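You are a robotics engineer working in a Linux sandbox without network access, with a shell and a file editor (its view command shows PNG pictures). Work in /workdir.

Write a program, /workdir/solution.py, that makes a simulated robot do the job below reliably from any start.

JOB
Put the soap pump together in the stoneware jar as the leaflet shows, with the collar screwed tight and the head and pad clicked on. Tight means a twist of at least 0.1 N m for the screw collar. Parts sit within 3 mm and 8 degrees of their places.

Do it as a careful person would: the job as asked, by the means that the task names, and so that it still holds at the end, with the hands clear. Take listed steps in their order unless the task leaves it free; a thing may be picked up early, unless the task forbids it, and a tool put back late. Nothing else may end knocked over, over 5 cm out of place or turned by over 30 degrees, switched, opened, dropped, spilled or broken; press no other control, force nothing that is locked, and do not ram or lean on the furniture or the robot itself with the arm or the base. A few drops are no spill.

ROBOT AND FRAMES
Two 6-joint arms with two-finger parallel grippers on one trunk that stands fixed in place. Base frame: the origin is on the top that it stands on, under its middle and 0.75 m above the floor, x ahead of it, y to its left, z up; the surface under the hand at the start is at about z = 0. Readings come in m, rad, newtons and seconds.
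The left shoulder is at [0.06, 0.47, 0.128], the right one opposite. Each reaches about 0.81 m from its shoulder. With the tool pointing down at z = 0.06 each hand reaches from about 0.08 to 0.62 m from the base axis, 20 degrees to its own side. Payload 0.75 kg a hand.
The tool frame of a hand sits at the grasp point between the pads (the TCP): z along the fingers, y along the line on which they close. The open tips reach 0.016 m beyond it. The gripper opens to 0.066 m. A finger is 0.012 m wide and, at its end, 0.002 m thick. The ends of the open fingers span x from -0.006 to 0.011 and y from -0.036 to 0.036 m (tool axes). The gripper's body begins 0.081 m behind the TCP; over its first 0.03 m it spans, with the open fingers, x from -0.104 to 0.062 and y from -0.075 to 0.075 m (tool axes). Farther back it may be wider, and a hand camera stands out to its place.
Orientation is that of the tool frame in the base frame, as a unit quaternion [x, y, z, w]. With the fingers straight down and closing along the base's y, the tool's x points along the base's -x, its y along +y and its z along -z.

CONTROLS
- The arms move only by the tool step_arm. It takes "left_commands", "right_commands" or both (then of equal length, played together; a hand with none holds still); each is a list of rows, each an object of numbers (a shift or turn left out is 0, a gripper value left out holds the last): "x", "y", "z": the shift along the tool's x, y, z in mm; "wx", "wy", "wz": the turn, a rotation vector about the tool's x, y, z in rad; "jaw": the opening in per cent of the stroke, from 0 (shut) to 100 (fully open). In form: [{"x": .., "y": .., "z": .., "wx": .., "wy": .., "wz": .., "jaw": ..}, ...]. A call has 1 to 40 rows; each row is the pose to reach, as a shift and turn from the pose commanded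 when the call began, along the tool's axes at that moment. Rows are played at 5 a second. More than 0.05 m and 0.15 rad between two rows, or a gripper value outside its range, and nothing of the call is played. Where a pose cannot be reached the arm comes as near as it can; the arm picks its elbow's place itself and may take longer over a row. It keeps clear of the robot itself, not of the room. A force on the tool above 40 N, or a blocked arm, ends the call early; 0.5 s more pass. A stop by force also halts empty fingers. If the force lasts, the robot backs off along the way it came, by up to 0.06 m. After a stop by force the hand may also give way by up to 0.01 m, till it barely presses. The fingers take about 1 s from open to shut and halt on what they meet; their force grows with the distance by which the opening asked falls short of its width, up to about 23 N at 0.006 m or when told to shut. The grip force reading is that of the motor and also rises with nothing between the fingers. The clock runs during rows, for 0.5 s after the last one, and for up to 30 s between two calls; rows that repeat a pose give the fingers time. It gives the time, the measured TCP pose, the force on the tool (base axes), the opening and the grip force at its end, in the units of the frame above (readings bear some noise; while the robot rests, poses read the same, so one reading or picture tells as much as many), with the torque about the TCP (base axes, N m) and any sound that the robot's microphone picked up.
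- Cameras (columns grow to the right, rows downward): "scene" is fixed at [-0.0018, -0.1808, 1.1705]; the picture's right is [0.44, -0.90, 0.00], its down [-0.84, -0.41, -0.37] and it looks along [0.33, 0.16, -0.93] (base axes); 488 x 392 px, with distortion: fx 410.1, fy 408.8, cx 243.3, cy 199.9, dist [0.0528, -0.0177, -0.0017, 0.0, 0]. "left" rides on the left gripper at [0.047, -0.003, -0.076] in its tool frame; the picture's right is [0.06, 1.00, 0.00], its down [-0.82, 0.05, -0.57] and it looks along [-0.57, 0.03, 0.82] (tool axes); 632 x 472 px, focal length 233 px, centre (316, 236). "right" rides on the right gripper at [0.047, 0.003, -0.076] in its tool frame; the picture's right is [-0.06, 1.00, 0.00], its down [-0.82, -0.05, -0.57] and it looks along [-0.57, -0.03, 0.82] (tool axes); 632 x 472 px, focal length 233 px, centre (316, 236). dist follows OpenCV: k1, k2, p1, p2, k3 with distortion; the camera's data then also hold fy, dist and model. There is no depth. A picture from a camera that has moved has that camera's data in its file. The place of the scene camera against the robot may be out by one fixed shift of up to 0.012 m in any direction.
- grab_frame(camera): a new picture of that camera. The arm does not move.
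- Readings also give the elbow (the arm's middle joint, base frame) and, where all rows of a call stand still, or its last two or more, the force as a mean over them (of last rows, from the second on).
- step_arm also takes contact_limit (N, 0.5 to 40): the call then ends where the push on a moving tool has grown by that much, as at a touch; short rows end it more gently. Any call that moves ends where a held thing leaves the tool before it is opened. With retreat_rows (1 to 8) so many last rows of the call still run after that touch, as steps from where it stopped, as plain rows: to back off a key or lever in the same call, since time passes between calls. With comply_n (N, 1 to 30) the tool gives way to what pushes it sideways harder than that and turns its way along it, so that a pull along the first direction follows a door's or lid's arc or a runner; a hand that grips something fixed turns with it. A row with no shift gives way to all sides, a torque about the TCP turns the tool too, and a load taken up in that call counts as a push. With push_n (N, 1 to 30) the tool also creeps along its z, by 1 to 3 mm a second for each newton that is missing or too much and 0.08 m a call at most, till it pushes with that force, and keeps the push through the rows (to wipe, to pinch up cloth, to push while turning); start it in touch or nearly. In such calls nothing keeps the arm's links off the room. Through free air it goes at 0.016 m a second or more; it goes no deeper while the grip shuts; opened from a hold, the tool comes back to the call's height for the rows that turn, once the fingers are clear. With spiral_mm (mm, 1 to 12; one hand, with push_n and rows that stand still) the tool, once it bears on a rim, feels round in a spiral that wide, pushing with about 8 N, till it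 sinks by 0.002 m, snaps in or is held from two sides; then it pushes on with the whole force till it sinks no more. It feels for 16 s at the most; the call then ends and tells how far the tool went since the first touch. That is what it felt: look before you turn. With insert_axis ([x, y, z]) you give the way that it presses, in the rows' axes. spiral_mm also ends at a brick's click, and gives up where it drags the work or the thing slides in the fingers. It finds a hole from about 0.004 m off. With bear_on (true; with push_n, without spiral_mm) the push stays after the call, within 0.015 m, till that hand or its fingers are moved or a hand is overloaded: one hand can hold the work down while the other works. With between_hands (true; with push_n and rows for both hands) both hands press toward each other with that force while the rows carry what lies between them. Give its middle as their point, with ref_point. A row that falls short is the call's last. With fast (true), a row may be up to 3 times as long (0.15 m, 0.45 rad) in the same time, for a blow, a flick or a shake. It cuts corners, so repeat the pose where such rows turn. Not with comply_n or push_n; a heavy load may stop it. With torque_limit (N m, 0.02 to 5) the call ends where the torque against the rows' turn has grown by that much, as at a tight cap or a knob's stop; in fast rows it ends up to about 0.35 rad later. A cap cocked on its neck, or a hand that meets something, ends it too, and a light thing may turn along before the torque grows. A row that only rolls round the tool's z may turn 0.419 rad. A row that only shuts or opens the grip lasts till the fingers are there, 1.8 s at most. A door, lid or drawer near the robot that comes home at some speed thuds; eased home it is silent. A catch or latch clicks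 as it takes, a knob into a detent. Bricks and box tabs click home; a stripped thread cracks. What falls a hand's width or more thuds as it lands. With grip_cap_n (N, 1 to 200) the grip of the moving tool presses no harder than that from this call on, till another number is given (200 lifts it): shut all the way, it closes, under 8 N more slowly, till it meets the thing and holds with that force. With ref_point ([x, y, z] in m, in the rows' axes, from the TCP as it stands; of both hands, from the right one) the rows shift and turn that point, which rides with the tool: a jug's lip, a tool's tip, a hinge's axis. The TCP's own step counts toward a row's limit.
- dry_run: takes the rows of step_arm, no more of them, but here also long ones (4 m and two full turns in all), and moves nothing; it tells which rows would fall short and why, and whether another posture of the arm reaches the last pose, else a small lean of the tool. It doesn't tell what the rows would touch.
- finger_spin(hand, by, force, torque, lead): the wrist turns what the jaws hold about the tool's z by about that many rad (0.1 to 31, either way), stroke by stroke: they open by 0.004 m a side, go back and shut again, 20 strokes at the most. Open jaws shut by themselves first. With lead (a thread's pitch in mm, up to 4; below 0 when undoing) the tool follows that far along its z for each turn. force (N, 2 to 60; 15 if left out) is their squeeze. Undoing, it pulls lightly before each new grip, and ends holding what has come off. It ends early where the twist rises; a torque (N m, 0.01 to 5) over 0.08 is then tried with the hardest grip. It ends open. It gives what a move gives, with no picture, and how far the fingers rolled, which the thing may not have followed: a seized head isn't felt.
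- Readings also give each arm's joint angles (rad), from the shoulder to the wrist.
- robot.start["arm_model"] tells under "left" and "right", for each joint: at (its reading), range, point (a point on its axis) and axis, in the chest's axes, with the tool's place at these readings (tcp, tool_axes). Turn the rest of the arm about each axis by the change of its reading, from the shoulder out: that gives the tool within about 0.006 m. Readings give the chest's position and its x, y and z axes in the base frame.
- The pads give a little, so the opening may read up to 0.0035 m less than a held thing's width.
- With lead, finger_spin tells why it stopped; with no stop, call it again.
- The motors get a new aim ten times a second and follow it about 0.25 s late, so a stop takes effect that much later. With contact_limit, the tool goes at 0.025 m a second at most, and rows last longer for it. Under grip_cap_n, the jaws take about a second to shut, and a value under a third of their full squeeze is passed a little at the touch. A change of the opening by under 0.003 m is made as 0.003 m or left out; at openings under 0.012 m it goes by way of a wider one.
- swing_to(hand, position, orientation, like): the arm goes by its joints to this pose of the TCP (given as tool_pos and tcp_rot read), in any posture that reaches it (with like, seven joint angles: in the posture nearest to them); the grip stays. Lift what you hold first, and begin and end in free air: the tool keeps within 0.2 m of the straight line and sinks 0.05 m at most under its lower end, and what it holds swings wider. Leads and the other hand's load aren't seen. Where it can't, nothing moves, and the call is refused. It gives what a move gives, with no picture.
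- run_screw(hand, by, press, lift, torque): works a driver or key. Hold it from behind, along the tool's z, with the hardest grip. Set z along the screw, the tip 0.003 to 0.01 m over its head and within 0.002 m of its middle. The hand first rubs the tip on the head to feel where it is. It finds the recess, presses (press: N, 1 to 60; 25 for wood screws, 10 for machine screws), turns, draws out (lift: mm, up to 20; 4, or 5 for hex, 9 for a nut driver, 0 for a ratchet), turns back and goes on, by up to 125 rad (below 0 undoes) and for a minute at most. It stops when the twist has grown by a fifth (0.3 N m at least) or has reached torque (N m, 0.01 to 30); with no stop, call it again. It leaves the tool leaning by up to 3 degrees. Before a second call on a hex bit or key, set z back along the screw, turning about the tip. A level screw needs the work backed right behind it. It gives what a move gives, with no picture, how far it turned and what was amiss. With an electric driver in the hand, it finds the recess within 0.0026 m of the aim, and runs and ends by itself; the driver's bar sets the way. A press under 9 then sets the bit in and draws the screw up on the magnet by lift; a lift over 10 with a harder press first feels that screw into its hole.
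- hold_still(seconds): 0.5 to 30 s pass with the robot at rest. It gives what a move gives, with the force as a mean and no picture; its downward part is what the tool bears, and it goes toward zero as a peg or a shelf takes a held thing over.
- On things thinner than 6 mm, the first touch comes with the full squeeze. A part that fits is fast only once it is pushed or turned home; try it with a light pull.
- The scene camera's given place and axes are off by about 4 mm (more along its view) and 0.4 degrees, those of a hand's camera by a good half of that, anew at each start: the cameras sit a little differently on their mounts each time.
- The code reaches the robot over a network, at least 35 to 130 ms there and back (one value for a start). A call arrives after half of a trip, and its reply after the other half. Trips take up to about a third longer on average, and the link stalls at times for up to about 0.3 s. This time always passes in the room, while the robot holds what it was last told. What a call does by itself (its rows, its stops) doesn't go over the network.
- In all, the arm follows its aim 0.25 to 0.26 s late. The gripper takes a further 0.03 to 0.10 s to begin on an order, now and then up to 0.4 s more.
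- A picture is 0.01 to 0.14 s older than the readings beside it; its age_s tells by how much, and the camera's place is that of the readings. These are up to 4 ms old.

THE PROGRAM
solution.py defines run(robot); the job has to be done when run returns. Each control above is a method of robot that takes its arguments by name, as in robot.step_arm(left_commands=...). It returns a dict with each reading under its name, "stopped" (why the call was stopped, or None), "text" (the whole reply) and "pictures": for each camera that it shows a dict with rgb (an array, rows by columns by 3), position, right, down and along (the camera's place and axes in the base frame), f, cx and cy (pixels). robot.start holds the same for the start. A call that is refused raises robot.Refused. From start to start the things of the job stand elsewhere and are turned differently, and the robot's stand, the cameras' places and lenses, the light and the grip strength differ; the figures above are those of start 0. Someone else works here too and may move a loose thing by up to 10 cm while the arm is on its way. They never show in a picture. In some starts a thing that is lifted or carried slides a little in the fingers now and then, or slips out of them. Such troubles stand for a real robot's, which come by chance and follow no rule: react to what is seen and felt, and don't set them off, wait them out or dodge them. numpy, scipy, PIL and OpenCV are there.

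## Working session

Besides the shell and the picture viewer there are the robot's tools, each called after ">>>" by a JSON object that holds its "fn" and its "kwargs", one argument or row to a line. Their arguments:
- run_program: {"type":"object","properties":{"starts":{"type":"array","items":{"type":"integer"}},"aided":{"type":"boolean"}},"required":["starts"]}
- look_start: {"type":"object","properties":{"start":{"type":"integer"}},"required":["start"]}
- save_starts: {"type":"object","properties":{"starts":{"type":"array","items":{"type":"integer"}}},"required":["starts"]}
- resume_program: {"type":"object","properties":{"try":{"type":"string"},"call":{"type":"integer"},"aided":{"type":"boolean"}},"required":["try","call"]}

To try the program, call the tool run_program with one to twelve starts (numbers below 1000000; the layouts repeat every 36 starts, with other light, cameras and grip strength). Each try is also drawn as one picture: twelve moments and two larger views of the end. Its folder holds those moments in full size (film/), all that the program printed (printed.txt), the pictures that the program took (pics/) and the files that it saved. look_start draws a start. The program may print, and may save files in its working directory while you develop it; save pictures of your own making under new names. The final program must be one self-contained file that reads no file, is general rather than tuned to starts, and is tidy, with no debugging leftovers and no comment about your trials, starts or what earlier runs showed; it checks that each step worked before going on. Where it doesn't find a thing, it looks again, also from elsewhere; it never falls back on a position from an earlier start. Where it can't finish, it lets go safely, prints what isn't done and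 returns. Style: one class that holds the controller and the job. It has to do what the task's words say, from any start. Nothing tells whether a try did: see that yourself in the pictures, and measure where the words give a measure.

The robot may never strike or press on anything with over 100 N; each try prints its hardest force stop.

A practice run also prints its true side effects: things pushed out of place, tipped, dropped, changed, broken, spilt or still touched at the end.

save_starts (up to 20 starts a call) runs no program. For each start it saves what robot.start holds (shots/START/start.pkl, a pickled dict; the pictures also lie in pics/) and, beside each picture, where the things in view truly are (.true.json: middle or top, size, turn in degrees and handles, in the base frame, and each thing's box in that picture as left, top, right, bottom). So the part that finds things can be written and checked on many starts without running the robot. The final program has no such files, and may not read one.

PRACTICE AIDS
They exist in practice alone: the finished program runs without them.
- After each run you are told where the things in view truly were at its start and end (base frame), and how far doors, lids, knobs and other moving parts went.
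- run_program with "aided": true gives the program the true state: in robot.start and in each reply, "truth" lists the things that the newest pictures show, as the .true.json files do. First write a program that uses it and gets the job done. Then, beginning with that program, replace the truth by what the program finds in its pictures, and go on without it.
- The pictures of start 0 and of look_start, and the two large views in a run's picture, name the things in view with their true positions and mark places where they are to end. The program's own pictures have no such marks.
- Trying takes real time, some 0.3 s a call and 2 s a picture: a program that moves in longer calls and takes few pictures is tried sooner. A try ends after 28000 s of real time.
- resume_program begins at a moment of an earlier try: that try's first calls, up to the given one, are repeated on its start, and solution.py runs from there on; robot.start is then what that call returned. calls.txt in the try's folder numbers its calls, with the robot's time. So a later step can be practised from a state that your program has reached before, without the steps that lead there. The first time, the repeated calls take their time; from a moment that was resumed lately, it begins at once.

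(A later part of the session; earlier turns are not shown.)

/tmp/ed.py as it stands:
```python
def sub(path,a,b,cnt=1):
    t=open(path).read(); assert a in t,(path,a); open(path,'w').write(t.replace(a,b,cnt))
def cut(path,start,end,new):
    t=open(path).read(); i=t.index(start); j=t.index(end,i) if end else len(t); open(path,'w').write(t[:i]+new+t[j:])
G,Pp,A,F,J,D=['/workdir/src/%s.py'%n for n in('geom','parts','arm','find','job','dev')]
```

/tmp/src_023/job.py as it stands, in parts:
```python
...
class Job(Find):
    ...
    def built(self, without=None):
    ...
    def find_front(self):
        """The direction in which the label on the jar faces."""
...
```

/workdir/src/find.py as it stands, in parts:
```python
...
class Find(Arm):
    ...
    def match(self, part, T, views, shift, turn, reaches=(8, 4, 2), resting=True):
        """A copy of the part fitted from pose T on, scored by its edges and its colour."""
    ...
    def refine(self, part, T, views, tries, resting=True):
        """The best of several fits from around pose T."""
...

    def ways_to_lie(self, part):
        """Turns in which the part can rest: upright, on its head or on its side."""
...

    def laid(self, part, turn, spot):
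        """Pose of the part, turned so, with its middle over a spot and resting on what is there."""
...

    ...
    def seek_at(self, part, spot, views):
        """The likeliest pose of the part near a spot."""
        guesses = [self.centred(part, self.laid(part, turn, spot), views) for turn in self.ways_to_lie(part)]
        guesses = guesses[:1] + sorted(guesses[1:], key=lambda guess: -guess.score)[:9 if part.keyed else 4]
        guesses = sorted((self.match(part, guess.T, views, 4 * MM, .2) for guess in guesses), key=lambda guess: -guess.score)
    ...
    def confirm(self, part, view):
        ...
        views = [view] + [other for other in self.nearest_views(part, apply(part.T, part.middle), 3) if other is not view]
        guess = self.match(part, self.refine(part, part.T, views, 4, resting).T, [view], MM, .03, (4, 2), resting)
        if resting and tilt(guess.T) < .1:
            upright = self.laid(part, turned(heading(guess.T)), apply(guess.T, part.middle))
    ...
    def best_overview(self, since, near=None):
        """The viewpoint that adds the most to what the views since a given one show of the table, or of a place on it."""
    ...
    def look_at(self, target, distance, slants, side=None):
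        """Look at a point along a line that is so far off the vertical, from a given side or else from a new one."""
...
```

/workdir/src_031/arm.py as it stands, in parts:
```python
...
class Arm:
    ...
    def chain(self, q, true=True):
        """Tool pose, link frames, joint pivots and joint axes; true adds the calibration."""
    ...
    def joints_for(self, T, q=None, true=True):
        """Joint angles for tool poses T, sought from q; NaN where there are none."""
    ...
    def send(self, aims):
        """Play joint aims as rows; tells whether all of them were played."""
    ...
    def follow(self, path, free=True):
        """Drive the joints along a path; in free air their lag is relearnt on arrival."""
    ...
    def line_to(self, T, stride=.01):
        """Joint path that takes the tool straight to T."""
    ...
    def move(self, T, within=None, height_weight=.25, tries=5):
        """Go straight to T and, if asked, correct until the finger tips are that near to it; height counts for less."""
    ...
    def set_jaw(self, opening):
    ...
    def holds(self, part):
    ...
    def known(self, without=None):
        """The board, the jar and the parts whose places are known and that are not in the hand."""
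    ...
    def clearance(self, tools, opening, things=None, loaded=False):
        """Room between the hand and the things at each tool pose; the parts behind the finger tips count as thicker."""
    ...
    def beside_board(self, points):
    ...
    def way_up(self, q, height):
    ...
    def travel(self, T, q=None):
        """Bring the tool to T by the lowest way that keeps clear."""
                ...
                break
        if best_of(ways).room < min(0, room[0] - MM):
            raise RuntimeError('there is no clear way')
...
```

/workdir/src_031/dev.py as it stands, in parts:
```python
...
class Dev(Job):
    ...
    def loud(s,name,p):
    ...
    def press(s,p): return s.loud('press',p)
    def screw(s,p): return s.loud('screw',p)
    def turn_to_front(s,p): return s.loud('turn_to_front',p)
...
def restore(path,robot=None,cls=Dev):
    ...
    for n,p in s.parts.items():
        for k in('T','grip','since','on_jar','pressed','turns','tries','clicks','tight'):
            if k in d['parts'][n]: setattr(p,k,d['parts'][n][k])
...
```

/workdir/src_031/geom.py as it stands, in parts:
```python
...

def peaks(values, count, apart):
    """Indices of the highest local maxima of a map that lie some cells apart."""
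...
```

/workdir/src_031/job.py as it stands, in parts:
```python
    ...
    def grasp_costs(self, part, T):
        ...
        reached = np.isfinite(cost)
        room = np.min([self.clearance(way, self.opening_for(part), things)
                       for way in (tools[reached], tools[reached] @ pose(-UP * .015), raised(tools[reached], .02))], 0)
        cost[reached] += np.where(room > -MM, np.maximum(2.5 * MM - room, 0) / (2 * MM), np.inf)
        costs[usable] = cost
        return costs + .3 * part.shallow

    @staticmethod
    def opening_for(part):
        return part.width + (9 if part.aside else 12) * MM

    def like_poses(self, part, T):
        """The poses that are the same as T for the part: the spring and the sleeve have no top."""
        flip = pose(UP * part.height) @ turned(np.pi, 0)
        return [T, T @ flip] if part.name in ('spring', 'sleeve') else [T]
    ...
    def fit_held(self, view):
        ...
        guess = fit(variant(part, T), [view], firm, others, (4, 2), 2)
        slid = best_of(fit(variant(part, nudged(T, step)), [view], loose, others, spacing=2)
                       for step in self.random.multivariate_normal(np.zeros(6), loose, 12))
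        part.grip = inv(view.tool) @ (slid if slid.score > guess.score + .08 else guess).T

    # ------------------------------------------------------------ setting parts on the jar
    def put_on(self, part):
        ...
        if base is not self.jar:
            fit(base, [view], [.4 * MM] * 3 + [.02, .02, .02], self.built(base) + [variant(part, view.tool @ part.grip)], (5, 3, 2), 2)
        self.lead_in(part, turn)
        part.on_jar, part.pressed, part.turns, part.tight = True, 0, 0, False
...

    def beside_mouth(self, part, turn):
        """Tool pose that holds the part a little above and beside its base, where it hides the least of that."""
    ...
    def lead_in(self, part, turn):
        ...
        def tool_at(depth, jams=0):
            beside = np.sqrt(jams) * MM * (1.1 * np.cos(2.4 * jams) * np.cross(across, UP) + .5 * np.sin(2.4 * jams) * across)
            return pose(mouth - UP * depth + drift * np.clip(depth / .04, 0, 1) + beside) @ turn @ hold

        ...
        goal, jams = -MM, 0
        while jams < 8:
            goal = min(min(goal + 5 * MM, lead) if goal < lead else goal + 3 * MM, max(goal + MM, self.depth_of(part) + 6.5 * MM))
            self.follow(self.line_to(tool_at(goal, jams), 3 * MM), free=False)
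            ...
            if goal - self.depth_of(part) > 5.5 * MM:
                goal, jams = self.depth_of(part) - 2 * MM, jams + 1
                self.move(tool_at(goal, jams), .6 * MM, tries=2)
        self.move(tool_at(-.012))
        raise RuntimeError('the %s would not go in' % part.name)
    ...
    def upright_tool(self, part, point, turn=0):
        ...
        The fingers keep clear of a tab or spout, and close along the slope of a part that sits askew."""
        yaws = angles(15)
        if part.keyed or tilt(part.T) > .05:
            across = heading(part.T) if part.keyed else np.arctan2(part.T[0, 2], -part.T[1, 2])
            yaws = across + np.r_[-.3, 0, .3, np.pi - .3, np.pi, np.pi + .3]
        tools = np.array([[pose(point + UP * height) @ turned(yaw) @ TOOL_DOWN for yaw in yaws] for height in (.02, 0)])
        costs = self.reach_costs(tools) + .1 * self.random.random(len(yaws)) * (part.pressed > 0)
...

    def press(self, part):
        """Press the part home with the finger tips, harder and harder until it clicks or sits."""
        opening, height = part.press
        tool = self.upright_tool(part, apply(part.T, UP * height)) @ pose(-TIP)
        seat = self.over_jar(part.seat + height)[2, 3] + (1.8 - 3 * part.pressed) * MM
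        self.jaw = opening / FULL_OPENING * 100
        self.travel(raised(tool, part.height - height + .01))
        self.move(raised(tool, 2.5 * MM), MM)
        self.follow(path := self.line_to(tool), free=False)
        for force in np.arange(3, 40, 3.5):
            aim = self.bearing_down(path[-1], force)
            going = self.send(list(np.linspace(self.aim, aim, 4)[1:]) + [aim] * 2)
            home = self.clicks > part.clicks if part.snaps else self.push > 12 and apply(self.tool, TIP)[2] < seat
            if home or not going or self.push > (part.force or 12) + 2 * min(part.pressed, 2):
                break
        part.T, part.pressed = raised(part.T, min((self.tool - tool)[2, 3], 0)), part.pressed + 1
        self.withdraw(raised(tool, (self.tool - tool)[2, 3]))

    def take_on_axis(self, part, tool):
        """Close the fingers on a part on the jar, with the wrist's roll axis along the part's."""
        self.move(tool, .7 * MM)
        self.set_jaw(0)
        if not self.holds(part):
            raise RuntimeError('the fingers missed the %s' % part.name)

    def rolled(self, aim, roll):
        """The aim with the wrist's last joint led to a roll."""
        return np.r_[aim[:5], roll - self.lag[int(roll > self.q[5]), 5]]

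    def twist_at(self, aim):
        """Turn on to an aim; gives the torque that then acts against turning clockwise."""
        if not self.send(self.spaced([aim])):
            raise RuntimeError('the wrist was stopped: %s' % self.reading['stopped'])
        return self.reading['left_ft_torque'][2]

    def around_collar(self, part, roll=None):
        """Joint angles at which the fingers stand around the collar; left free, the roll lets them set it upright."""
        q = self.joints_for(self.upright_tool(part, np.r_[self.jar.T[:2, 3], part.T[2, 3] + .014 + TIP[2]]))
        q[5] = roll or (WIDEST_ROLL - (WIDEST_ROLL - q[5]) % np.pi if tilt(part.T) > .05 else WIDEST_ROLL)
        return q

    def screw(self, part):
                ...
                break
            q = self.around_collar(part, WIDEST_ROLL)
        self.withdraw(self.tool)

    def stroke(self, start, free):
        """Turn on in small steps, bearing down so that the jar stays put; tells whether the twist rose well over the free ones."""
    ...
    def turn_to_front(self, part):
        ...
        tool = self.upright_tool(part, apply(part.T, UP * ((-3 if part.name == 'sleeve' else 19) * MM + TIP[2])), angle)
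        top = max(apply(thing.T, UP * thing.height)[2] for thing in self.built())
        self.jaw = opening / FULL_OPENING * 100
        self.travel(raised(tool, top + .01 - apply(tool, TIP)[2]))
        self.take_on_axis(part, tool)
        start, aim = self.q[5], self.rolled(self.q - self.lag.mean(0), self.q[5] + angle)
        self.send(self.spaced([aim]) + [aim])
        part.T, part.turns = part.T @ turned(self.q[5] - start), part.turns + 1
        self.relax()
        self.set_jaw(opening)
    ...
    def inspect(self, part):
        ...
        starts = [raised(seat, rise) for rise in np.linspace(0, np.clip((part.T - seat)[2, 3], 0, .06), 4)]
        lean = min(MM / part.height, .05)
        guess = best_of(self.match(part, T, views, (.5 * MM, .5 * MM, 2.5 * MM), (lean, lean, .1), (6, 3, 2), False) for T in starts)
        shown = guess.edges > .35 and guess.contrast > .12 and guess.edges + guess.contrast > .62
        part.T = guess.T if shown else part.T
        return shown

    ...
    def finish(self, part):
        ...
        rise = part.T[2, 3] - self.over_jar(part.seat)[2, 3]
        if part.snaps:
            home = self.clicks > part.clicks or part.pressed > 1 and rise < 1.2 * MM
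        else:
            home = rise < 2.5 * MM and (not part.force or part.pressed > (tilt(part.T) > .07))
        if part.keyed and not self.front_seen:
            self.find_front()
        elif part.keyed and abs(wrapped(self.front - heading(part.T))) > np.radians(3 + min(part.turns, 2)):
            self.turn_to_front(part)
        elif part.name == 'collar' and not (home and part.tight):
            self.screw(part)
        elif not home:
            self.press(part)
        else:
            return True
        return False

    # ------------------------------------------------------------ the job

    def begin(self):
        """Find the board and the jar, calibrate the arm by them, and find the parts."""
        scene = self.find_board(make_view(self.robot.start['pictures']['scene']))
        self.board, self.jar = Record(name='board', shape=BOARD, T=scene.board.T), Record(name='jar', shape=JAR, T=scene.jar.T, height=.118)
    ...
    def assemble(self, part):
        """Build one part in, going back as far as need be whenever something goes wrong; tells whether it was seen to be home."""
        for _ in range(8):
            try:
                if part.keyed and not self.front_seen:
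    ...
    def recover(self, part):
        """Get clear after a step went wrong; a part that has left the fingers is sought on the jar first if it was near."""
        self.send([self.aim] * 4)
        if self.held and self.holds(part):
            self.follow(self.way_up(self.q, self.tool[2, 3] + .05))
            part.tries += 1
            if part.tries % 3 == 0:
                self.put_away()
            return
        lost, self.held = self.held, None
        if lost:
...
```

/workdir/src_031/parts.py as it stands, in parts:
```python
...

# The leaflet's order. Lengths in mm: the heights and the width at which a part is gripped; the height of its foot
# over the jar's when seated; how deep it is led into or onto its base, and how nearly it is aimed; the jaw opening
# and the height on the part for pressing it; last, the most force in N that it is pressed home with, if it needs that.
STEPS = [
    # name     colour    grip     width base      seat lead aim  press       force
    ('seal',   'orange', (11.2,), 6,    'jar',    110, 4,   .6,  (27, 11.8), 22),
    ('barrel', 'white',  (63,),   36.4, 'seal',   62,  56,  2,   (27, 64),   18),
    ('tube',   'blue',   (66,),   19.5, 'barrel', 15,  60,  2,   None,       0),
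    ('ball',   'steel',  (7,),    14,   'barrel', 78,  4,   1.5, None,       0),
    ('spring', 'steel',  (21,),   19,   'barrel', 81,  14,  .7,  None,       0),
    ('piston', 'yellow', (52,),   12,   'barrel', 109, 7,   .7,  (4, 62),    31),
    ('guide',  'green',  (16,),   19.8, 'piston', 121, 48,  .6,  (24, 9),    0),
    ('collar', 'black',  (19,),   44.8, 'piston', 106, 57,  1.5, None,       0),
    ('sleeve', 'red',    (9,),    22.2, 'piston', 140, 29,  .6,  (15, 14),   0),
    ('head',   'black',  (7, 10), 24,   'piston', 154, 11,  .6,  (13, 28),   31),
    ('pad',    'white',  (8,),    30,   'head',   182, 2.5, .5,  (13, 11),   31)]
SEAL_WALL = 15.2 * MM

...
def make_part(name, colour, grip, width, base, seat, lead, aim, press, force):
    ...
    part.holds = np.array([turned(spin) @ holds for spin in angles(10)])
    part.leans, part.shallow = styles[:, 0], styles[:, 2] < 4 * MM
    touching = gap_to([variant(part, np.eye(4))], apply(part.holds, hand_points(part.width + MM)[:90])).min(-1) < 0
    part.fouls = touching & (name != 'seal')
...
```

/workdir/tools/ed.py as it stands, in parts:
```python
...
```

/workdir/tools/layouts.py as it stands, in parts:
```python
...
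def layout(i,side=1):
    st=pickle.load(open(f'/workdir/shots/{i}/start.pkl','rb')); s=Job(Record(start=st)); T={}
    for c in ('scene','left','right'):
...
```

```bash
cd /workdir; cp -r src src_040; cat > /tmp/e1.py <<'EOF'
import sys; sys.path.insert(0,'tools')
from ed import *
# ---- steps table
cut(Pp,"# The leaflet's order.","SEAL_WALL",'''# The leaflet's order. Lengths in mm: the heights and the width at which a part is gripped; the height of its foot
# over the jar's when seated; how deep it is led into or onto its base, and how nearly it is aimed; the jaw opening
# and the height on the part for pressing it; last, the most force in N that it is pressed home with, if it needs that.
STEPS = [
    # name     colour    grip     width base      seat lead aim  press      force
    ('seal',   'orange', (11.2,), 6,    'jar',    110, 4,   .6,  (15.5, 7), 22),
    ('barrel', 'white',  (63,),   36.4, 'seal',   62,  56,  2,   (48, 61),  0),
    ('tube',   'blue',   (66,),   19.5, 'barrel', 15,  60,  2,   None,      0),
    ('ball',   'steel',  (7,),    14,   'barrel', 78,  4,   1.5, None,      0),
    ('spring', 'steel',  (21,),   19,   'barrel', 81,  14,  .7,  None,      0),
    ('piston', 'yellow', (52,),   12,   'barrel', 109, 7,   .7,  (4, 62),   31),
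    ('guide',  'green',  (16,),   19.8, 'piston', 121, 48,  .6,  (31, 12),  0),
    ('collar', 'black',  (19,),   44.8, 'piston', 106, 57,  1.5, None,      0),
    ('sleeve', 'red',    (9,),    22.2, 'piston', 140, 29,  .6,  (34, 7),   0),
    ('head',   'black',  (7, 10), 24,   'piston', 154, 11,  .6,  (13, 28),  31),
    ('pad',    'white',  (8,),    30,   'head',   182, 2.5, .5,  (13, 11),  31)]
''')
sub(G,'''def peaks(values''','''def preferred(first, others, margin):
    """The first thing, unless one of the others scores better by a margin."""
    return best_of([first, *(other for other in others if other.score > first.score + margin)])


def peaks(values''')
# ---- travel
sub(A,"if best_of(ways).room < min(0, room[0] - MM):","if best_of(ways).room < min(0, room[0]) - 2 * MM:")
# ---- finding
cut(F,"    def ways_to_lie(self, part):","    def laid(",'''    def ways_to_lie(self, part, spot):
        """Turns in which the part can rest: upright or on its head, also tipped over the board's edge, or on its side."""
        if part.name == 'ball':
            return [np.eye(4)]
        standing = [turned(spin) @ turned(flip, 0) for spin in angles(45 if part.keyed else 360) for flip in (0, np.pi)]
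        if abs(self.beside_board(spot)) < .025:
            outward = unit(self.beside_board(spot + np.eye(3) * MM) - self.beside_board(spot))
            standing += [pose(turn=np.cross(UP, outward) * .45) @ turn for turn in standing]
        return standing + [turned(spin) @ turned(side, 0) for spin in angles(30) for side in (np.pi / 2, -np.pi / 2)[:1 + part.keyed]]

''')
sub(F,"for turn in self.ways_to_lie(part)]","for turn in self.ways_to_lie(part, spot)]")
sub(F,"[:9 if part.keyed else 4]","[:14 if part.keyed else 5]")
sub(F,'''        guess = self.match(part, self.refine(part, part.T, views, 4, resting).T, [view], MM, .03, (4, 2), resting)
''','''        others = [self.seek_at(part, apply(part.T, part.middle), views)] if resting else []
        guess = preferred(self.refine(part, part.T, views, 4, resting), others, .03)
        guess = self.match(part, guess.T, [view], MM, .03, (4, 2), resting)
''')
# ---- planning
sub(J,'''        room = np.min([self.clearance(way, self.opening_for(part), things)
                       for way in (tools[reached], tools[reached] @ pose(-UP * .015), raised(tools[reached], .02))], 0)
''','''        ways = [tools[reached] @ pose(-UP * back) for back in (0, .015, .035)] + [raised(tools[reached], .02)]
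        room = np.min([self.clearance(way, self.opening_for(part), things) for way in ways], 0)
''')
sub(J,"        return costs + .3 * part.shallow\n","        return costs + .3 * part.shallow + .2 * part.tries * part.luck\n")
sub(Pp,"    part.leans, part.shallow = styles[:, 0], styles[:, 2] < 4 * MM\n","    part.leans, part.shallow, part.luck = styles[:, 0], styles[:, 2] < 4 * MM, 0\n")
sub(J,'''        slid = best_of(fit(variant(part, nudged(T, step)), [view], loose, others, spacing=2)
                       for step in self.random.multivariate_normal(np.zeros(6), loose, 12))
        part.grip = inv(view.tool) @ (slid if slid.score > guess.score + .08 else guess).T
''','''        slid = [fit(variant(part, nudged(T, step)), [view], loose, others, spacing=2)
                for step in self.random.multivariate_normal(np.zeros(6), loose, 12)]
        part.grip = inv(view.tool) @ preferred(guess, slid, .08).T
''')
sub(J,'''            fit(base, [view], [.4 * MM] * 3 + [.02, .02, .02], self.built(base) + [variant(part, view.tool @ part.grip)], (5, 3, 2), 2)
''','''            others = self.built(base) + [variant(part, view.tool @ part.grip)]
            fits = [fit(variant(base, T), [view], [.4 * MM] * 3 + [.02] * 3, others, (5, 3, 2), 2)
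                    for T in [base.T, *self.leaning(base, base.T, [.06])]]
            base.T = preferred(fits[0], fits[1:], .06).T
''')
sub(J,'''    def beside_mouth(self, part, turn):''','''    @staticmethod
    def leaning(part, T, leans):
        """Poses in which the piston, which can rock in the barrel, leans so far from T to all sides."""
        return [nudged(raised(T, .01 * lean), (0, 0, 0, lean * np.cos(side), lean * np.sin(side), 0))
                for lean in leans for side in angles(45) if part.name == 'piston']

    def beside_mouth(self, part, turn):''')
# ---- leading in
sub(J,"np.clip(depth / .04, 0, 1)","np.clip(depth / .03, 0, 1)")
sub(J,"        while jams < 8:\n","        while jams < (4 if part.base == 'piston' else 8):\n")
sub(J,'''                goal, jams = self.depth_of(part) - 2 * MM, jams + 1
                self.move(tool_at(goal, jams), .6 * MM, tries=2)
''','''                goal, jams = self.depth_of(part) - 3 * MM, jams + 1
                self.move(raised(self.tool, 3 * MM))
                self.move(tool_at(goal, jams), .6 * MM, tries=3)
''')
# ---- pressing
cut(J,"        yaws = angles(15)\n","        tools = np.array([[pose(point",'''        yaws = angles(15)
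        if part.keyed or tilt(part.T) > .05:
            across = heading(part.T) if part.keyed else np.arctan2(part.T[0, 2], -part.T[1, 2])
            yaws = (across + np.c_[[0, np.pi]] + np.r_[-.3, 0, .3] * (tilt(part.T) < .15)).ravel()
''')
cut(J,"    def press(self, part):","    def take_on_axis",'''    def press(self, part):
        """Press the part home with the finger tips, or in their grip, harder and harder until it clicks or sits."""
        opening, height = part.press
        gripped = not part.force
        tool = self.upright_tool(part, apply(part.T, UP * height)) @ pose(-TIP)
        seat = self.over_jar(part.seat + height)[2, 3] + (1.8 - 3 * part.pressed) * MM
        self.come_over(tool, opening)
        if gripped:
            self.take_on_axis(part, tool)
        else:
            self.move(raised(tool, (part.height - height) * bool(part.aside) + 2.5 * MM), MM)
            self.follow(self.line_to(tool), free=False)
        start = self.joints_for(tool, self.q)
        for force in np.arange(3, 40, 3.5):
            aim = self.bearing_down(start, force)
            going = self.send(list(np.linspace(self.aim, aim, 4)[1:]) + [aim] * 2)
            home = self.clicks > part.clicks if part.snaps else self.push > 12 and apply(self.tool, TIP)[2] < seat
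            if home or not going or self.push > (part.force or 12) + 2 * min(part.pressed, 2):
                break
        part.T, part.pressed = raised(part.T, min((self.tool - tool)[2, 3], 0)), part.pressed + 1
        if gripped:
            self.relax()
            self.set_jaw(opening)
        self.withdraw(raised(tool, (self.tool - tool)[2, 3]))

    def come_over(self, tool, opening):
        """Bring the fingers, opened so far, straight over a tool pose and above all that is on the jar."""
        top = max(apply(thing.T, thing.outline)[:, 2].max() for thing in self.built()[1:])
        self.jaw = opening / FULL_OPENING * 100
        self.travel(raised(tool, top + .01 - apply(tool, TIP)[2]))

    def straighten(self, part):
        """Bring the leaning stem of the piston upright between the fingers."""
        axis = self.over_jar(part.seat + .03)[:3, 3]
        tool = self.upright_tool(part, axis) @ pose(-TIP)
        astride = pose((apply(part.T, UP * part.height) - axis) * (.5, .5, 0)) @ tool
        self.come_over(astride, FULL_OPENING)
        self.move(astride)
        self.take_on_axis(part, tool)
        part.T, part.pressed = self.over_jar(part.seat + .01), 0
        self.set_jaw(self.opening_for(part))
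        self.withdraw(self.tool)

''')
sub(J,'''        top = max(apply(thing.T, UP * thing.height)[2] for thing in self.built())
        self.jaw = opening / FULL_OPENING * 100
        self.travel(raised(tool, top + .01 - apply(tool, TIP)[2]))
        self.take_on_axis(part, tool)
''','''        self.come_over(tool, opening)
        self.take_on_axis(part, tool)
''')
sub(J,"        part.T, part.turns = part.T @ turned(self.q[5] - start), part.turns + 1\n","        part.T, part.turns, self.front_seen = part.T @ turned(self.q[5] - start), part.turns + 1, False\n")
# ---- inspection
sub(J,'''        lean = min(MM / part.height, .05)
        guess = best_of(self.match(part, T, views, (.5 * MM, .5 * MM, 2.5 * MM), (lean, lean, .1), (6, 3, 2), False) for T in starts)
''','''        lean = min(MM / part.height, .05)
        guess = best_of(self.match(part, T, views, (.5 * MM, .5 * MM, 2.5 * MM), (lean, lean, .1), (6, 3, 2), False) for T in starts)
        others = self.leaning(part, seat, (.1, .25, .5, .8)) + [guess.T @ turned(spin) for spin in angles(20, 20) if part.keyed]
        guess = preferred(guess, [self.match(part, T, views, 2 * MM, (lean if part.keyed else .1, lean if part.keyed else .1, .15), resting=False) for T in others], .06)
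''')
cut(J,"        if part.snaps:\n            home =","    # ------------------------------------------------------------ the job",'''        if part.snaps:
            home = self.clicks > part.clicks or part.pressed > 1 and rise < 1.2 * MM
        elif part.force:
            home = rise < 2.5 * MM and part.pressed > (tilt(part.T) > .07)
        else:
            home = rise < min(1.6 + .5 * part.pressed + .9 * (part.press is None), 2.6) * MM and tilt(part.T) < .08 + .025 * part.pressed
        if part.keyed and not self.front_seen:
            self.find_front()
        elif part.keyed and abs(wrapped(self.front - heading(part.T))) > np.radians(3 + min(part.turns, 2)):
            self.turn_to_front(part)
        elif part.name == 'collar' and not (home and part.tight):
            self.screw(part)
        elif part.name == 'piston' and tilt(part.T) > .1:
            self.straighten(part)
        elif not home:
            self.press(part)
        else:
            return True
        return False

''')
sub(J,"        for _ in range(8):\n            try:","        for _ in range(12):\n            try:")
sub(J,'''        self.send([self.aim] * 4)
        if self.held and self.holds(part):
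            self.follow(self.way_up(self.q, self.tool[2, 3] + .05))
            part.tries += 1
            if part.tries % 3 == 0:
                self.put_away()
            return
''','''        part.tries, part.luck = part.tries + 1, self.random.random(part.fouls.shape)
        self.send([self.aim] * 4)
        if self.held and self.holds(part):
            self.follow(self.way_up(self.q, self.tool[2, 3] + .05))
            if part.tries % 2 == 0:
                self.put_away()
                if part.base in self.parts:
                    self.assemble(self.base_of(part))
            return
''')
EOF
python /tmp/e1.py; sed -n '/def assemble/,/def recover/p' src/job.py
```

```text
    def assemble(self, part):
        """Build one part in, going back as far as need be whenever something goes wrong; tells whether it was seen to be home."""
        for _ in range(12):
            try:
                if part.keyed and not self.front_seen:
                    self.find_front()
                if part.sunk and self.bore is None:
                    self.bore = self.look_into_barrel()
                if not part.on_jar and not self.held:
                    self.fetch(part)
                if self.held:
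                    self.put_on(part)
                for _ in range(6):
                    seen = self.inspect(part) or self.inspect(part)
                    if not seen and self.fell_off(part):
                        raise RuntimeError('the %s fell off' % part.name)
                    if self.finish(part):
                        return seen
                return False
            except (RuntimeError, ValueError, self.robot.Refused) as trouble:
                print('Trying again, as %s.' % trouble)
                with suppress(RuntimeError, ValueError, self.robot.Refused):
                    self.recover(part)
        raise RuntimeError('the %s could not be built in' % part.name)

    def recover(self, part):
```

```bash
cd /workdir; cat > /tmp/e2.py <<'EOF'
import sys; sys.path.insert(0,'tools')
from ed import *
sub(J,"(part.height - height) * bool(part.aside) + 2.5 * MM","part.height - height + 2.5 * MM")
sub(J,"2 * MM, (lean if part.keyed else .1, lean if part.keyed else .1, .15), resting=False)","2 * MM, .1, resting=False)")
cut(J,"        elif part.force:\n            home =","        if part.keyed and not self.front_seen:\n            self.find_front()\n        elif",'''        else:
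            slack = min(part.pressed, 2)
            home = rise < (1.6 + .6 * slack) * MM and tilt(part.T) < .06 + .03 * slack and (slack or not part.force)
''')
sub(J,"        elif part.name == 'piston' and tilt(part.T) > .1:","        elif part.name == 'piston' and part is self.built()[-1] and tilt(part.T) > .1:")
sub(J,'''        part.T, part.turns, self.front_seen = part.T @ turned(self.q[5] - start), part.turns + 1, False
        self.relax()
        self.set_jaw(opening)
        self.withdraw(self.tool)
''','''        part.T, part.turns, self.front_seen = part.T @ turned(self.q[5] - start), part.turns + 1, False
        self.relax()
        self.set_jaw(opening)
        self.withdraw(self.tool)
        self.find_front()
''')
sub(J,'''            q = self.around_collar(part, WIDEST_ROLL)
        self.withdraw(self.tool)
''','''            q = self.around_collar(part, WIDEST_ROLL)
        part.pressed += 1
        self.withdraw(self.tool)
''')
sub(J,"                for _ in range(6):\n                    seen =","                for _ in range(8):\n                    seen =")
sub(D,"    def screw(s,p): return","    def straighten(s,p): return s.loud('straighten',p)\n    def screw(s,p): return")
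sub(D,"'tries','clicks','tight'):","'tries','clicks','tight','luck'):")
EOF
python /tmp/e2.py; grep -h "inspect collar\|inspect sleeve\|inspect seal" runs/02[67]*/log.txt runs/031*/log.txt | cut -c1-130 | sort | head -70
cat > tools/mock.py <<'EOF'
"""kinematic mock: runs the planner and all motions on true layouts without perception. python tools/mock.py first last [shake]"""
import sys,traceback; sys.path.insert(0,'/workdir/tools')
from layouts import *
import layouts, job
class Mock(Job):
    def send(s,aims):
        s.rows+=len(aims); s.calls+=1
        if np.isnan(np.array(aims)).any(): raise ValueError('nan')
        tools=s.chain(np.array(aims)).tool
        s.aim=np.array(aims[-1]); s.q=s.aim.copy(); s.push=25 if s.pressing else 0; s.clicks+=s.pressing
        s.opening=s.cur.width if s.jaw==0 else s.jaw/100*FULL_OPENING
        s.reading=dict(stopped=None,left_ft_torque=[0,0,0]); return True
    def look(s):
        s.looks+=1; v=Record(tool=s.tool,T=s.tool@s.mount,number=s.looks); s.views=s.views[-15:]+[v]; return v
    def check_jar(s,v): pass
    def confirm(s,p,v): return True
    def fit_held(s,v): pass
    def read_label(s,v): return Record(bearing=s.true_front,score=1)
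    def bore_profile(s,v): return np.zeros(3)
    def locate(s,p,*a): 
        if p.T is None: raise KeyboardInterrupt('unknown '+p.name)
    def inspect(s,p):
        if p.sunk: s.look_into_barrel()
        else: s.look(); s.look_at(s.over_jar(p.seat+p.height)[:3,3],.04,(.6,-.6))
        p.T=s.over_jar(p.seat+(.002 if not p.pressed and p.press is not None and p.name!='collar' else 0),heading(p.T)); return True
    def press(s,p):
        s.pressing=1
        try: super().press(p)
        finally: s.pressing=0
    def stroke(s,q,free): s.send([np.r_[q[:5],-WIDEST_ROLL]]); s.strokes+=1; return s.strokes>2
    def set_down(s,t): s.notes.append('stage:'+s.cur.name); super().set_down(t)
    def grasp(s,p,h):
        lean=int(round(np.degrees(np.pi-tilt(h))))
        if lean: s.notes.append('%s%d'%(p.name[:2],lean))
        super().grasp(p,h)
    def assemble(s,p): s.cur=p; return super().assemble(p)
    def recover(s,p):
        s.notes.append('!!%s:%s'%(p.name,traceback.format_exc().strip().split('\n')[-1][14:]+'<'+','.join(l.split()[-1] for l in traceback.format_exc().split('\n') if l.startswith('  File') and 'mock.py' not in l))); super().recover(p)
    def begin(s): s.send([s.best_overview(0)[1]])
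job.fit=lambda thing,*a,**k: (setattr(thing,'score',1),thing)[1]
job.print=lambda *a: None if a[0].startswith(('Try','The soap')) else print('   ',*a)
shake=len(sys.argv)>3 and int(sys.argv[3])
for i in range(int(sys.argv[1]),int(sys.argv[2])):
    r=np.random.default_rng(i+100*shake); s=layout(i,1 if r.random()<.5 else -1); s.__class__=Mock; s.lag*=0; s.rows=s.calls=s.strokes=s.pressing=0; s.notes=[]; s.cur=None; s.true_front=np.pi+r.uniform(-1,.3)
    miss=[n for n,p in s.parts.items() if p.T is None]
    for n,p in s.parts.items():
        if p.T is None or shake and n in('ball','spring','guide','collar','sleeve','head','pad') and r.random()<.5:
            c=apply(p.T,p.middle) if p.T is not None else s.board.T[:3,3]+(-.05,-.1,0); R=np.eye(4) if p.T is None or tilt(p.T)<1 else pose(-p.T[:3,3])@p.T
            if p.T is None and n=='head': R=turned(np.pi/2,0)
            for k in range(200):
                a=r.uniform(0,7); d=r.uniform(.03,.1); T=s.laid(p,turned(r.uniform(0,7))@R,c+(d*np.cos(a),d*np.sin(a),0))
                if gap_to(s.known(p)[1:]+[Record(shape=BOARD[1:],T=s.board.T)],apply(T,p.outline)).min()>.008: p.T=T; break
    t=time.time()
    try: s.run()
    except KeyboardInterrupt as e: print(e)
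    print(i,'rows',s.rows,'calls',s.calls,'%.0fs'%(time.time()-t),miss or '',' '.join(s.notes)[:420],flush=True)
EOF
export OMP_NUM_THREADS=1 OPENBLAS_NUM_THREADS=1; (python tools/mock.py 0 3 > /tmp/m0.txt 2>&1 &  python tools/mock.py 3 6 > /tmp/m1.txt 2>&1; wait); cat /tmp/m0.txt /tmp/m1.txt
```

```text
  inspect collar True [  0.    0.  105.5] tilt 0 yaw  0.77+0.50 n256 TRUE c[0. 0.] foot 105 tilt 0 yaw -13.0
  inspect collar True [  0.   -0.1 106.3] tilt 2 yaw  0.62+0.40 n211 TRUE c[0. 0.] foot 107 tilt 0 yaw 78.0
  inspect collar True [  0.1   0.1 105.2] tilt 0 yaw  0.72+0.54 n245 TRUE c[0. 0.] foot 105 tilt 0 yaw 125.0
  inspect collar True [  0.2  -0.8 114. ] tilt 7 yaw  0.39+0.39 n159 TRUE c[-1.  2.] foot 111 tilt 8 yaw -81.0
  inspect collar True [  0.3   0.  111.4] tilt 0 yaw  0.74+0.56 n280 TRUE c[0. 0.] foot 112 tilt 0 yaw 179.0
  inspect collar True [  0.5   0.1 105.5] tilt 1 yaw  0.56+0.39 n212 TRUE c[0. 0.] foot 105 tilt 0 yaw -119.0
  inspect collar True [  0.5   0.3 110.9] tilt 1 yaw  0.57+0.39 n229 TRUE c[0. 0.] foot 112 tilt 0 yaw -89.0
  inspect collar True [  0.7  -0.8 107.5] tilt 1 yaw  0.62+0.52 n133 TRUE c[0. 0.] foot 109 tilt 0 yaw -3.0
  inspect collar True [ -0.1   0.  107.7] tilt 2 yaw  0.65+0.36 n158 TRUE c[0. 0.] foot 109 tilt 0 yaw -3.0
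  inspect collar True [ -0.1  -0.2 111.4] tilt 1 yaw  0.75+0.54 n266 TRUE c[0. 0.] foot 112 tilt 0 yaw -21.0
  inspect collar True [ -0.2   0.1 105.6] tilt 2 yaw  0.68+0.49 n260 TRUE c[0. 0.] foot 106 tilt 0 yaw 57.0
  inspect collar True [ -0.2   0.1 107.8] tilt 2 yaw  0.65+0.38 n160 TRUE c[0. 0.] foot 109 tilt 0 yaw -3.0
  inspect collar True [ -0.4  -0.1 111.4] tilt 1 yaw  0.73+0.63 n250 TRUE c[0. 0.] foot 112 tilt 0 yaw -99.0
  inspect seal True [  0.    0.4 115.1] tilt 1 yaw  0.68+0.59 n386 TRUE c[0. 0.] foot 114 tilt 1 yaw -52.0
  inspect seal True [  0.2  -0.1 113.2] tilt 1 yaw  0.57+0.54 n424 TRUE c[ 0. -1.] foot 113 tilt 0 yaw -64.0
  inspect seal True [  0.2  -0.4 113.1] tilt 2 yaw  0.56+0.55 n419 TRUE c[ 0. -1.] foot 113 tilt 0 yaw -64.0
  inspect seal True [  0.3   0.5 110.8] tilt 2 yaw  0.63+0.48 n418 TRUE c[0. 0.] foot 110 tilt 0 yaw -52.0
  inspect seal True [  0.3  -0.  112.6] tilt 1 yaw  0.59+0.49 n420 TRUE c[ 0. -1.] foot 112 tilt 1 yaw -64.0
  inspect seal True [  0.4   0.2 114.4] tilt 2 yaw  0.62+0.51 n429 TRUE c[ 0. -1.] foot 113 tilt 3 yaw -141.0
  inspect seal True [  0.4  -0.3 112.1] tilt 1 yaw  0.54+0.51 n428 TRUE c[0. 0.] foot 112 tilt 0 yaw -64.0
  inspect seal True [  0.5   0.  114.7] tilt 3 yaw  0.66+0.55 n384 TRUE c[ 0. -1.] foot 113 tilt 3 yaw -141.0
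  inspect seal True [  0.5   0.7 115.8] tilt 6 yaw  0.73+0.50 n393 TRUE c[1. 0.] foot 113 tilt 5 yaw 180.0
  inspect seal True [  0.5  -1.7 110.4] tilt 3 yaw  0.44+0.44 n378 TRUE c[0. 0.] foot 109 tilt 11 yaw -102.0
  inspect seal True [  0.6   0.  116. ] tilt 3 yaw  0.63+0.51 n427 TRUE c[ 0. -1.] foot 115 tilt 2 yaw -64.0
  inspect seal True [ -0.   -0.5 114.9] tilt 2 yaw  0.65+0.55 n390 TRUE c[0. 0.] foot 114 tilt 1 yaw -55.0
  inspect seal True [ -0.   -0.5 116.7] tilt 3 yaw  0.61+0.56 n403 TRUE c[0. 0.] foot 114 tilt 4 yaw 173.0
  inspect seal True [ -0.2  -0.1 111.2] tilt 0 yaw  0.68+0.46 n421 TRUE c[0. 0.] foot 110 tilt 0 yaw -56.0
  inspect seal True [ -0.3   0.1 110.3] tilt 0 yaw  0.67+0.47 n420 TRUE c[ 0. -1.] foot 110 tilt 0 yaw -141.0
  inspect seal True [ -0.3   0.1 110.9] tilt 1 yaw  0.71+0.53 n425 TRUE c[-1.  0.] foot 110 tilt 0 yaw -87.0
  inspect seal True [ -0.3   0.1 115.9] tilt 5 yaw  0.68+0.51 n403 TRUE c[ 0. -1.] foot 113 tilt 5 yaw -99.0
  inspect seal True [ -0.3  -0.1 112.9] tilt 8 yaw  0.67+0.46 n423 TRUE c[0. 0.] foot 109 tilt 7 yaw -179.0
  inspect seal True [ -0.3  -0.2 112.3] tilt 5 yaw  0.61+0.51 n429 TRUE c[0. 0.] foot 110 tilt 6 yaw -179.0
  inspect seal True [ -0.4  -0.  110.1] tilt 1 yaw  0.59+0.54 n419 TRUE c[0. 1.] foot 110 tilt 0 yaw 173.0
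  inspect seal True [ -0.5  -0.5 114.3] tilt 2 yaw  0.74+0.57 n391 TRUE c[0. 0.] foot 113 tilt 1 yaw -87.0
  inspect sleeve True [  0.4   0.2 140.7] tilt 0 yaw 173 0.67+0.53 n204 TRUE c[-6.  1.] foot 140 tilt 0 yaw -97.0
  inspect sleeve True [  0.6   0.5 140.6] tilt 1 yaw -178 0.63+0.57 n175 TRUE c[-5.  0.] foot 140 tilt 0 yaw -88.0
  inspect sleeve True [  0.7   0.7 140.4] tilt 1 yaw -178 0.68+0.61 n176 TRUE c[-5.  0.] foot 140 tilt 0 yaw -88.0
  inspect sleeve True [  1.1   0.6 141.6] tilt 4 yaw 176 0.73+0.57 n88 TRUE c[-5.  0.] foot 140 tilt 0 yaw -93.0
  inspect sleeve True [  1.4   0.4 141. ] tilt 0 yaw 178 0.71+0.56 n213 TRUE c[-5.  0.] foot 140 tilt 0 yaw -92.0
  inspect sleeve True [  1.6   0.3 140.7] tilt 2 yaw 160 0.74+0.70 n207 TRUE c[-4.  1.] foot 140 tilt 0 yaw -110.0
  inspect sleeve True [ -0.1   0.3 140.9] tilt 2 yaw 172 0.63+0.57 n217 TRUE c[-5.  1.] foot 140 tilt 0 yaw -99.0
  inspect sleeve True [ -0.1  -0.2 140.7] tilt 1 yaw -52 0.69+0.52 n206 TRUE c[ 4. -5.] foot 140 tilt 0 yaw 40.0
  inspect sleeve True [ -0.3  -0.5 140. ] tilt 1 yaw -47 0.62+0.53 n194 TRUE c[ 3. -4.] foot 140 tilt 0 yaw 43.0
  inspect sleeve True [ -1.3  -0.2 141.3] tilt 2 yaw 172 0.68+0.59 n112 TRUE c[-7.  0.] foot 140 tilt 0 yaw -97.0
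Traceback (most recent call last):
  File "/workdir/tools/mock.py", line 54, in <module>
    try: s.run()
         ~~~~~^^
  File "/workdir/src/job.py", line 552, in run
    with suppress(RuntimeError, ValueError, self.robot.Refused):
                                            ^^^^^^^^^^^^^^^^^^
AttributeError: 'types.SimpleNamespace' object has no attribute 'Refused'
Traceback (most recent call last):
  File "/workdir/tools/mock.py", line 54, in <module>
    try: s.run()
         ~~~~~^^
  File "/workdir/src/job.py", line 552, in run
    with suppress(RuntimeError, ValueError, self.robot.Refused):
                                            ^^^^^^^^^^^^^^^^^^
AttributeError: 'types.SimpleNamespace' object has no attribute 'Refused'
```

```bash
cd /workdir; sed -i 's/Job(Record(start=st))/Job(Record(start=st,Refused=KeyError))/' tools/layouts.py
export OMP_NUM_THREADS=1 OPENBLAS_NUM_THREADS=1; (python tools/mock.py 0 3 > /tmp/m0.txt 2>&1 &  python tools/mock.py 3 6 > /tmp/m1.txt 2>&1; wait); cat /tmp/m0.txt /tmp/m1.txt
```

```text
0 rows 2858 calls 273 16s  ba30 sp15 gu15 co15 sl15 he75
1 rows 3073 calls 273 18s  ba30 he90
2 rows 2833 calls 264 16s  ba30 sp15 he75
3 rows 3081 calls 273 15s  ba15 sp30 gu30 sl15 he90
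4 rows 2910 calls 264 14s  ba15 sp45 co45 he75
5 rows 2768 calls 264 16s  ba15 sl15 he90
```

```bash
cd /workdir; export OMP_NUM_THREADS=1 OPENBLAS_NUM_THREADS=1; (python tools/mock.py 6 21 > /tmp/m0.txt 2>&1 &  python tools/mock.py 21 36 > /tmp/m1.txt 2>&1; wait); cat /tmp/m0.txt /tmp/m1.txt
```

```text
6 rows 3060 calls 273 14s  ba30 sp15 sl15 he75
7 rows 2906 calls 264 15s  sp75 gu15 he75
8 rows 3005 calls 273 15s  sp15 sl15 he75
9 rows 2827 calls 264 15s  ba15 sl15 he60
10 rows 3027 calls 273 14s  ba30 co45 sl15 he90
11 rows 3069 calls 273 15s  ba15 sp30 co30 sl15 he75
12 rows 2994 calls 273 13s  ba15 sp75 co15 sl15 he75
13 rows 3049 calls 273 13s  ba15 sp75 sl15 he90
14 rows 2986 calls 273 13s  ba15 sp15 co15 sl60 he45
15 rows 3027 calls 273 12s  ba30 sp60 co15 he90
16 rows 3014 calls 273 14s  sp15 sl15 he90
17 rows 2870 calls 264 13s  ba15 sp30 co15 sl15 he75
18 rows 2950 calls 273 12s  sp15 sl15 he75
19 rows 3041 calls 273 12s  ba15 sp15 sl15 he45
20 rows 3184 calls 282 13s  ba15 sp15 gu15 co30 sl30 he60
21 rows 2887 calls 264 14s ['ball'] ba30 sp60 sl15 he90
22 rows 2904 calls 264 15s ['ball'] ba30 co45 sl15 he90
23 rows 2829 calls 264 14s  ba15 sp75 co15 sl15 he60
24 rows 2982 calls 264 15s  ba30 gu30 sl15 he75
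25 rows 2738 calls 264 14s  ba15 gu15 he90
26 rows 2823 calls 264 14s  ba15 sp15 co15 sl15 he60
27 rows 2877 calls 264 14s  ba30 co15 he75
28 rows 2881 calls 273 13s  ba15 sp15 gu30 sl15 he75
29 rows 3072 calls 273 13s  ba15 sp75 co15 sl15 he60
30 rows 3007 calls 273 13s  sp15 gu15 co30 he60
    Giving up, as the head could not be built in.
    Not done, or not seen to be home: head, pad.
31 rows 2377 calls 244 191s  gu15 co45 !!head:the head cannot be grasped where it lies<assemble,fetch,plan_grasp !!head:the head cannot be grasped where it lies<assemble,fetch,plan_grasp !!head:the head cannot be grasped where it lies<assemble,fetch,plan_grasp !!head:the head cannot be grasped where it lies<assemble,fetch,plan_grasp !!head:the head cannot be grasped where it lies<assemble,fetch,plan_grasp !!head:the head cannot be grasped where 
32 rows 3026 calls 273 12s  ba15 sp15 co15 sl15 he90
33 rows 3050 calls 273 12s  ba30 sp30 sl15 he60
34 rows 2913 calls 273 12s  sp15 gu15 sl45 he75
35 rows 2960 calls 273 12s  ba30 sl15 he60
```

```bash
cd /workdir; export OMP_NUM_THREADS=1 OPENBLAS_NUM_THREADS=1; sed -i 's/    def recover(s,p):/    def recover(s,p):\n        if p.tries>1: raise KeyboardInterrupt("FAIL %s at %s tilt %d z-axis %s"%(p.name,(apply(p.T,p.middle)*1e3).round(),np.degrees(tilt(p.T)),p.T[:3,2].round(2)))/' tools/mock.py; (timeout 560 python tools/mock.py 0 18 1 > /tmp/m0.txt 2>&1 &  timeout 560 python tools/mock.py 18 36 1 > /tmp/m1.txt 2>&1; wait); cat /tmp/m0.txt /tmp/m1.txt | cut -c1-200
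```

```text
0 rows 2811 calls 264 13s  ba30 gu15 co15 he90
1 rows 3042 calls 273 18s  ba30 gu15 he105 stage:head he75
2 rows 3046 calls 273 12s  ba30 sl15 he75
3 rows 2753 calls 264 11s  ba15 he60
4 rows 2858 calls 264 12s  sp45 co30 he75 pa15
5 rows 2993 calls 273 13s  sl15 he90
6 rows 2949 calls 264 13s  ba15 sl30 he75 pa15
7 rows 2844 calls 264 13s  sp75 gu15 co15 he60
8 rows 2835 calls 264 13s  sp15 gu15 sl15 he90 pa15
9 rows 2897 calls 264 11s  ba15 sp15 sl15 he60
10 rows 2846 calls 264 11s  ba30 co45 sl15 he60
11 rows 3156 calls 273 16s  ba15 sp30 co45 sl30 he105 stage:head he75
12 rows 3002 calls 273 12s  ba15 sp75 co15 sl15 he75
13 rows 2830 calls 264 11s  sp60 gu15 sl15 he75
14 rows 2790 calls 264 12s  sp15 gu15 sl30 he90
15 rows 2898 calls 264 11s  ba30 sp60 gu30 co15 he90
16 rows 3010 calls 273 10s  sp15 sl30 he75
17 rows 2986 calls 264 11s  ba15 sp45 co15 sl15 he75
18 rows 2839 calls 264 12s  ba30 sl15 he60
19 rows 3024 calls 273 12s  ba15 sp15 sl15 he90
20 rows 2955 calls 273 12s  gu15 co30 sl15 he75
21 rows 2801 calls 264 11s ['ball'] ba15 sp60 sl15 he90
FAIL head at [492. 256.  19.] tilt 90 z-axis [0.5 0.9 0. ]
22 rows 2308 calls 227 55s ['ball'] ba15 co45 sl15 !!head:the head cannot be grasped where it lies<assemble,fetch,plan_grasp !!head:the head cannot be grasped where it lies<assemble,fetch,plan_grasp
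23 rows 3062 calls 273 13s  ba15 sp75 co30 sl15 he60 pa15
24 rows 2929 calls 264 12s  ba30 gu30 sl15 he60
25 rows 3022 calls 273 12s  ba15 gu15 he75 pa15
26 rows 2989 calls 273 13s  ba30 sp15 co15 sl15 he60
27 rows 3053 calls 273 12s  ba30 co30 he90 pa15
28 rows 2982 calls 264 12s  ba30 gu30 sl30 he75
29 rows 2934 calls 264 11s  ba15 sp75 co15 sl15 he60
30 rows 2798 calls 264 11s  ba15 sp15 co15 sl15 he75 pa15
31 rows 3115 calls 273 12s  gu15 co45 he90 pa15
32 rows 3006 calls 273 11s  ba15 sp15 co15 sl15 he90
33 rows 2872 calls 264 10s  sp30 sl15 he90
34 rows 3016 calls 273 12s  sp15 gu15 he60
35 rows 3004 calls 273 13s  ba30 gu15 co15 he75
```

```bash
cd /workdir; export OMP_NUM_THREADS=1 OPENBLAS_NUM_THREADS=1; cat > /tmp/t1.py <<'EOF'
import sys; sys.path.insert(0,'/workdir/tools')
from layouts import *
for side in (1,-1):
    s=layout(31,side); p=s.parts['head']; print(apply(p.T,p.middle).round(3),p.T[:3,2].round(2),p.T[:3,0].round(2),s.jar.T[:3,3])
    for n,q in s.parts.items():
        if n not in('head','pad'): q.T=s.over_jar(q.seat,np.pi); q.on_jar=True
    c=s.grasp_costs(p,p.T); print(side,np.isfinite(c).sum(),sorted(set(np.degrees(p.leans[np.isfinite(c).any(0)]).round())))
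    tools=p.T@p.holds; slant=np.pi-tilt(tools); u=(slant<1.05)&~p.fouls; print(u.sum(),(slant<1.05).sum())
    tl=tools[u]; cost=s.reach_costs(np.array([tl@HOVER,raised(tl,.05),tl])); print(np.isfinite(cost).sum())
    tl=tl[np.isfinite(cost)]
    for th in s.known(p)+[p]:
        r=s.clearance(tl,s.opening_for(p),[th]); print(th.name,np.sort(r*1e3)[::-1][[0,len(r)//4,len(r)//2]].round(1),end='; ')
    print()
    b=s.building_costs(p); print('build',sorted(set(np.degrees(p.leans[np.isfinite(b)]).round())))
    for spot in s.free_spots(p):
        print(spot.round(3),[np.round(s.plan_regrasp(p,c,b,s.laid(p,t,spot))[0],1) for t in s.ways_to_rest(p)])
EOF
python /tmp/t1.py
```

```text
[0.5 0.3 0. ] [ 0.2 -1.   0. ] [1.  0.2 0. ] [0.4 0.2 0. ]
1 0 []
453 616
347
board [ -6.2 -13.  -15.4]; jar [ 13.2   4.6 -10.7]; seal [14.8  6.9  0.5]; barrel [14.8  7.4  0.1]; tube [16.   8.8  3.2]; ball [16.   8.8  4.9]; spring [16.   8.5  2.6]; piston [14.8  8.5  2.6]; guide [14.8  7.5  2.1]; collar [14.8  6.6 -1.8]; sleeve [16.   8.5  3.9]; pad [16.   9.6  6.5]; head [6.1 3.8 1.6]; 
build [np.float64(-90.0), np.float64(-75.0), np.float64(-60.0), np.float64(-45.0), np.float64(-30.0), np.float64(-15.0), np.float64(0.0), np.float64(15.0), np.float64(30.0), np.float64(45.0), np.float64(60.0), np.float64(75.0), np.float64(90.0)]
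[0.3 0.1 0. ] [np.float64(inf), np.float64(inf), np.float64(inf), np.float64(inf), np.float64(inf), np.float64(inf), np.float64(inf), np.float64(inf), np.float64(inf), np.float64(inf), np.float64(inf), np.float64(inf)]
[0.3 0.  0. ] [np.float64(inf), np.float64(inf), np.float64(inf), np.float64(inf), np.float64(inf), np.float64(inf), np.float64(inf), np.float64(inf), np.float64(inf), np.float64(inf), np.float64(inf), np.float64(inf)]
[0.3 0.2 0. ] [np.float64(inf), np.float64(inf), np.float64(inf), np.float64(inf), np.float64(inf), np.float64(inf), np.float64(inf), np.float64(inf), np.float64(inf), np.float64(inf), np.float64(inf), np.float64(inf)]
[0.5 0.3 0. ] [-0.2  1.   0. ] [1.  0.2 0. ] [0.4 0.2 0. ]
-1 0 []
449 616
267
board [-1.3 -4.5 -8.1]; jar [  8.4  -5.  -19.2]; seal [14.3  6.6 -1.6]; barrel [14.8  6.6 -5.3]; tube [16.   9.6  1.3]; ball [16.   9.6  5.6]; spring [14.8  9.5  1. ]; piston [14.8  9.1  0.6]; guide [14.8  6.9 -1.8]; collar [13.9  5.4 -8.1]; sleeve [14.8  9.5  4.8]; pad [16.  10.7  7.5]; head [6.1 4.  2. ]; 
build [np.float64(-90.0), np.float64(-75.0), np.float64(-60.0), np.float64(-45.0), np.float64(-30.0), np.float64(-15.0), np.float64(0.0), np.float64(15.0), np.float64(30.0), np.float64(45.0), np.float64(60.0), np.float64(75.0), np.float64(90.0)]
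[0.3 0.1 0. ] [np.float64(inf), np.float64(inf), np.float64(inf), np.float64(inf), np.float64(inf), np.float64(inf), np.float64(inf), np.float64(inf), np.float64(inf), np.float64(inf), np.float64(inf), np.float64(inf)]
[0.3 0.  0. ] [np.float64(inf), np.float64(inf), np.float64(inf), np.float64(inf), np.float64(inf), np.float64(inf), np.float64(inf), np.float64(inf), np.float64(inf), np.float64(inf), np.float64(inf), np.float64(inf)]
[0.3 0.2 0. ] [np.float64(inf), np.float64(inf), np.float64(inf), np.float64(inf), np.float64(inf), np.float64(inf), np.float64(inf), np.float64(inf), np.float64(inf), np.float64(inf), np.float64(inf), np.float64(inf)]
```

```bash
cd /workdir; export OMP_NUM_THREADS=1 OPENBLAS_NUM_THREADS=1; python - <<'EOF'
import json
for c in ('scene','left'):
  for t in json.load(open(f'/workdir/shots/31/pics/000_{c}.true.json'))['things']:
    if 'head' in t['name'] or 'barrel' in t['name']: print(c,t)
EOF
python - <<'EOF'
from PIL import Image
a=Image.open('/workdir/shots/31/pics/000_left.png'); a=a.resize((1264,944),Image.LANCZOS); a.save('/workdir/view/a.png')
EOF
```

```text
scene {'name': 'pump barrel', 'centre': [0.435, 0.33, 0.039], 'size': [0.036, 0.036, 0.064], 'yaw': -90.0, 'tilt': 0, 'foot_top_z': [0.007, 0.071], 'box': [223, 175, 239, 192]}
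scene {'name': 'spout head', 'centre': [0.486, 0.264, 0.016], 'size': [0.024, 0.062, 0.033], 'yaw': 103.0, 'tilt': 90, 'foot_top_z': [-0.001, 0.033], 'box': [253, 179, 280, 194]}
left {'name': 'pump barrel', 'centre': [0.435, 0.33, 0.039], 'size': [0.036, 0.036, 0.064], 'yaw': -90.0, 'tilt': 0, 'foot_top_z': [0.007, 0.071], 'box': [284, 201, 303, 223]}
left {'name': 'spout head', 'centre': [0.486, 0.264, 0.016], 'size': [0.024, 0.062, 0.033], 'yaw': 103.0, 'tilt': 90, 'foot_top_z': [-0.001, 0.033], 'box': [247, 214, 277, 231]}
```

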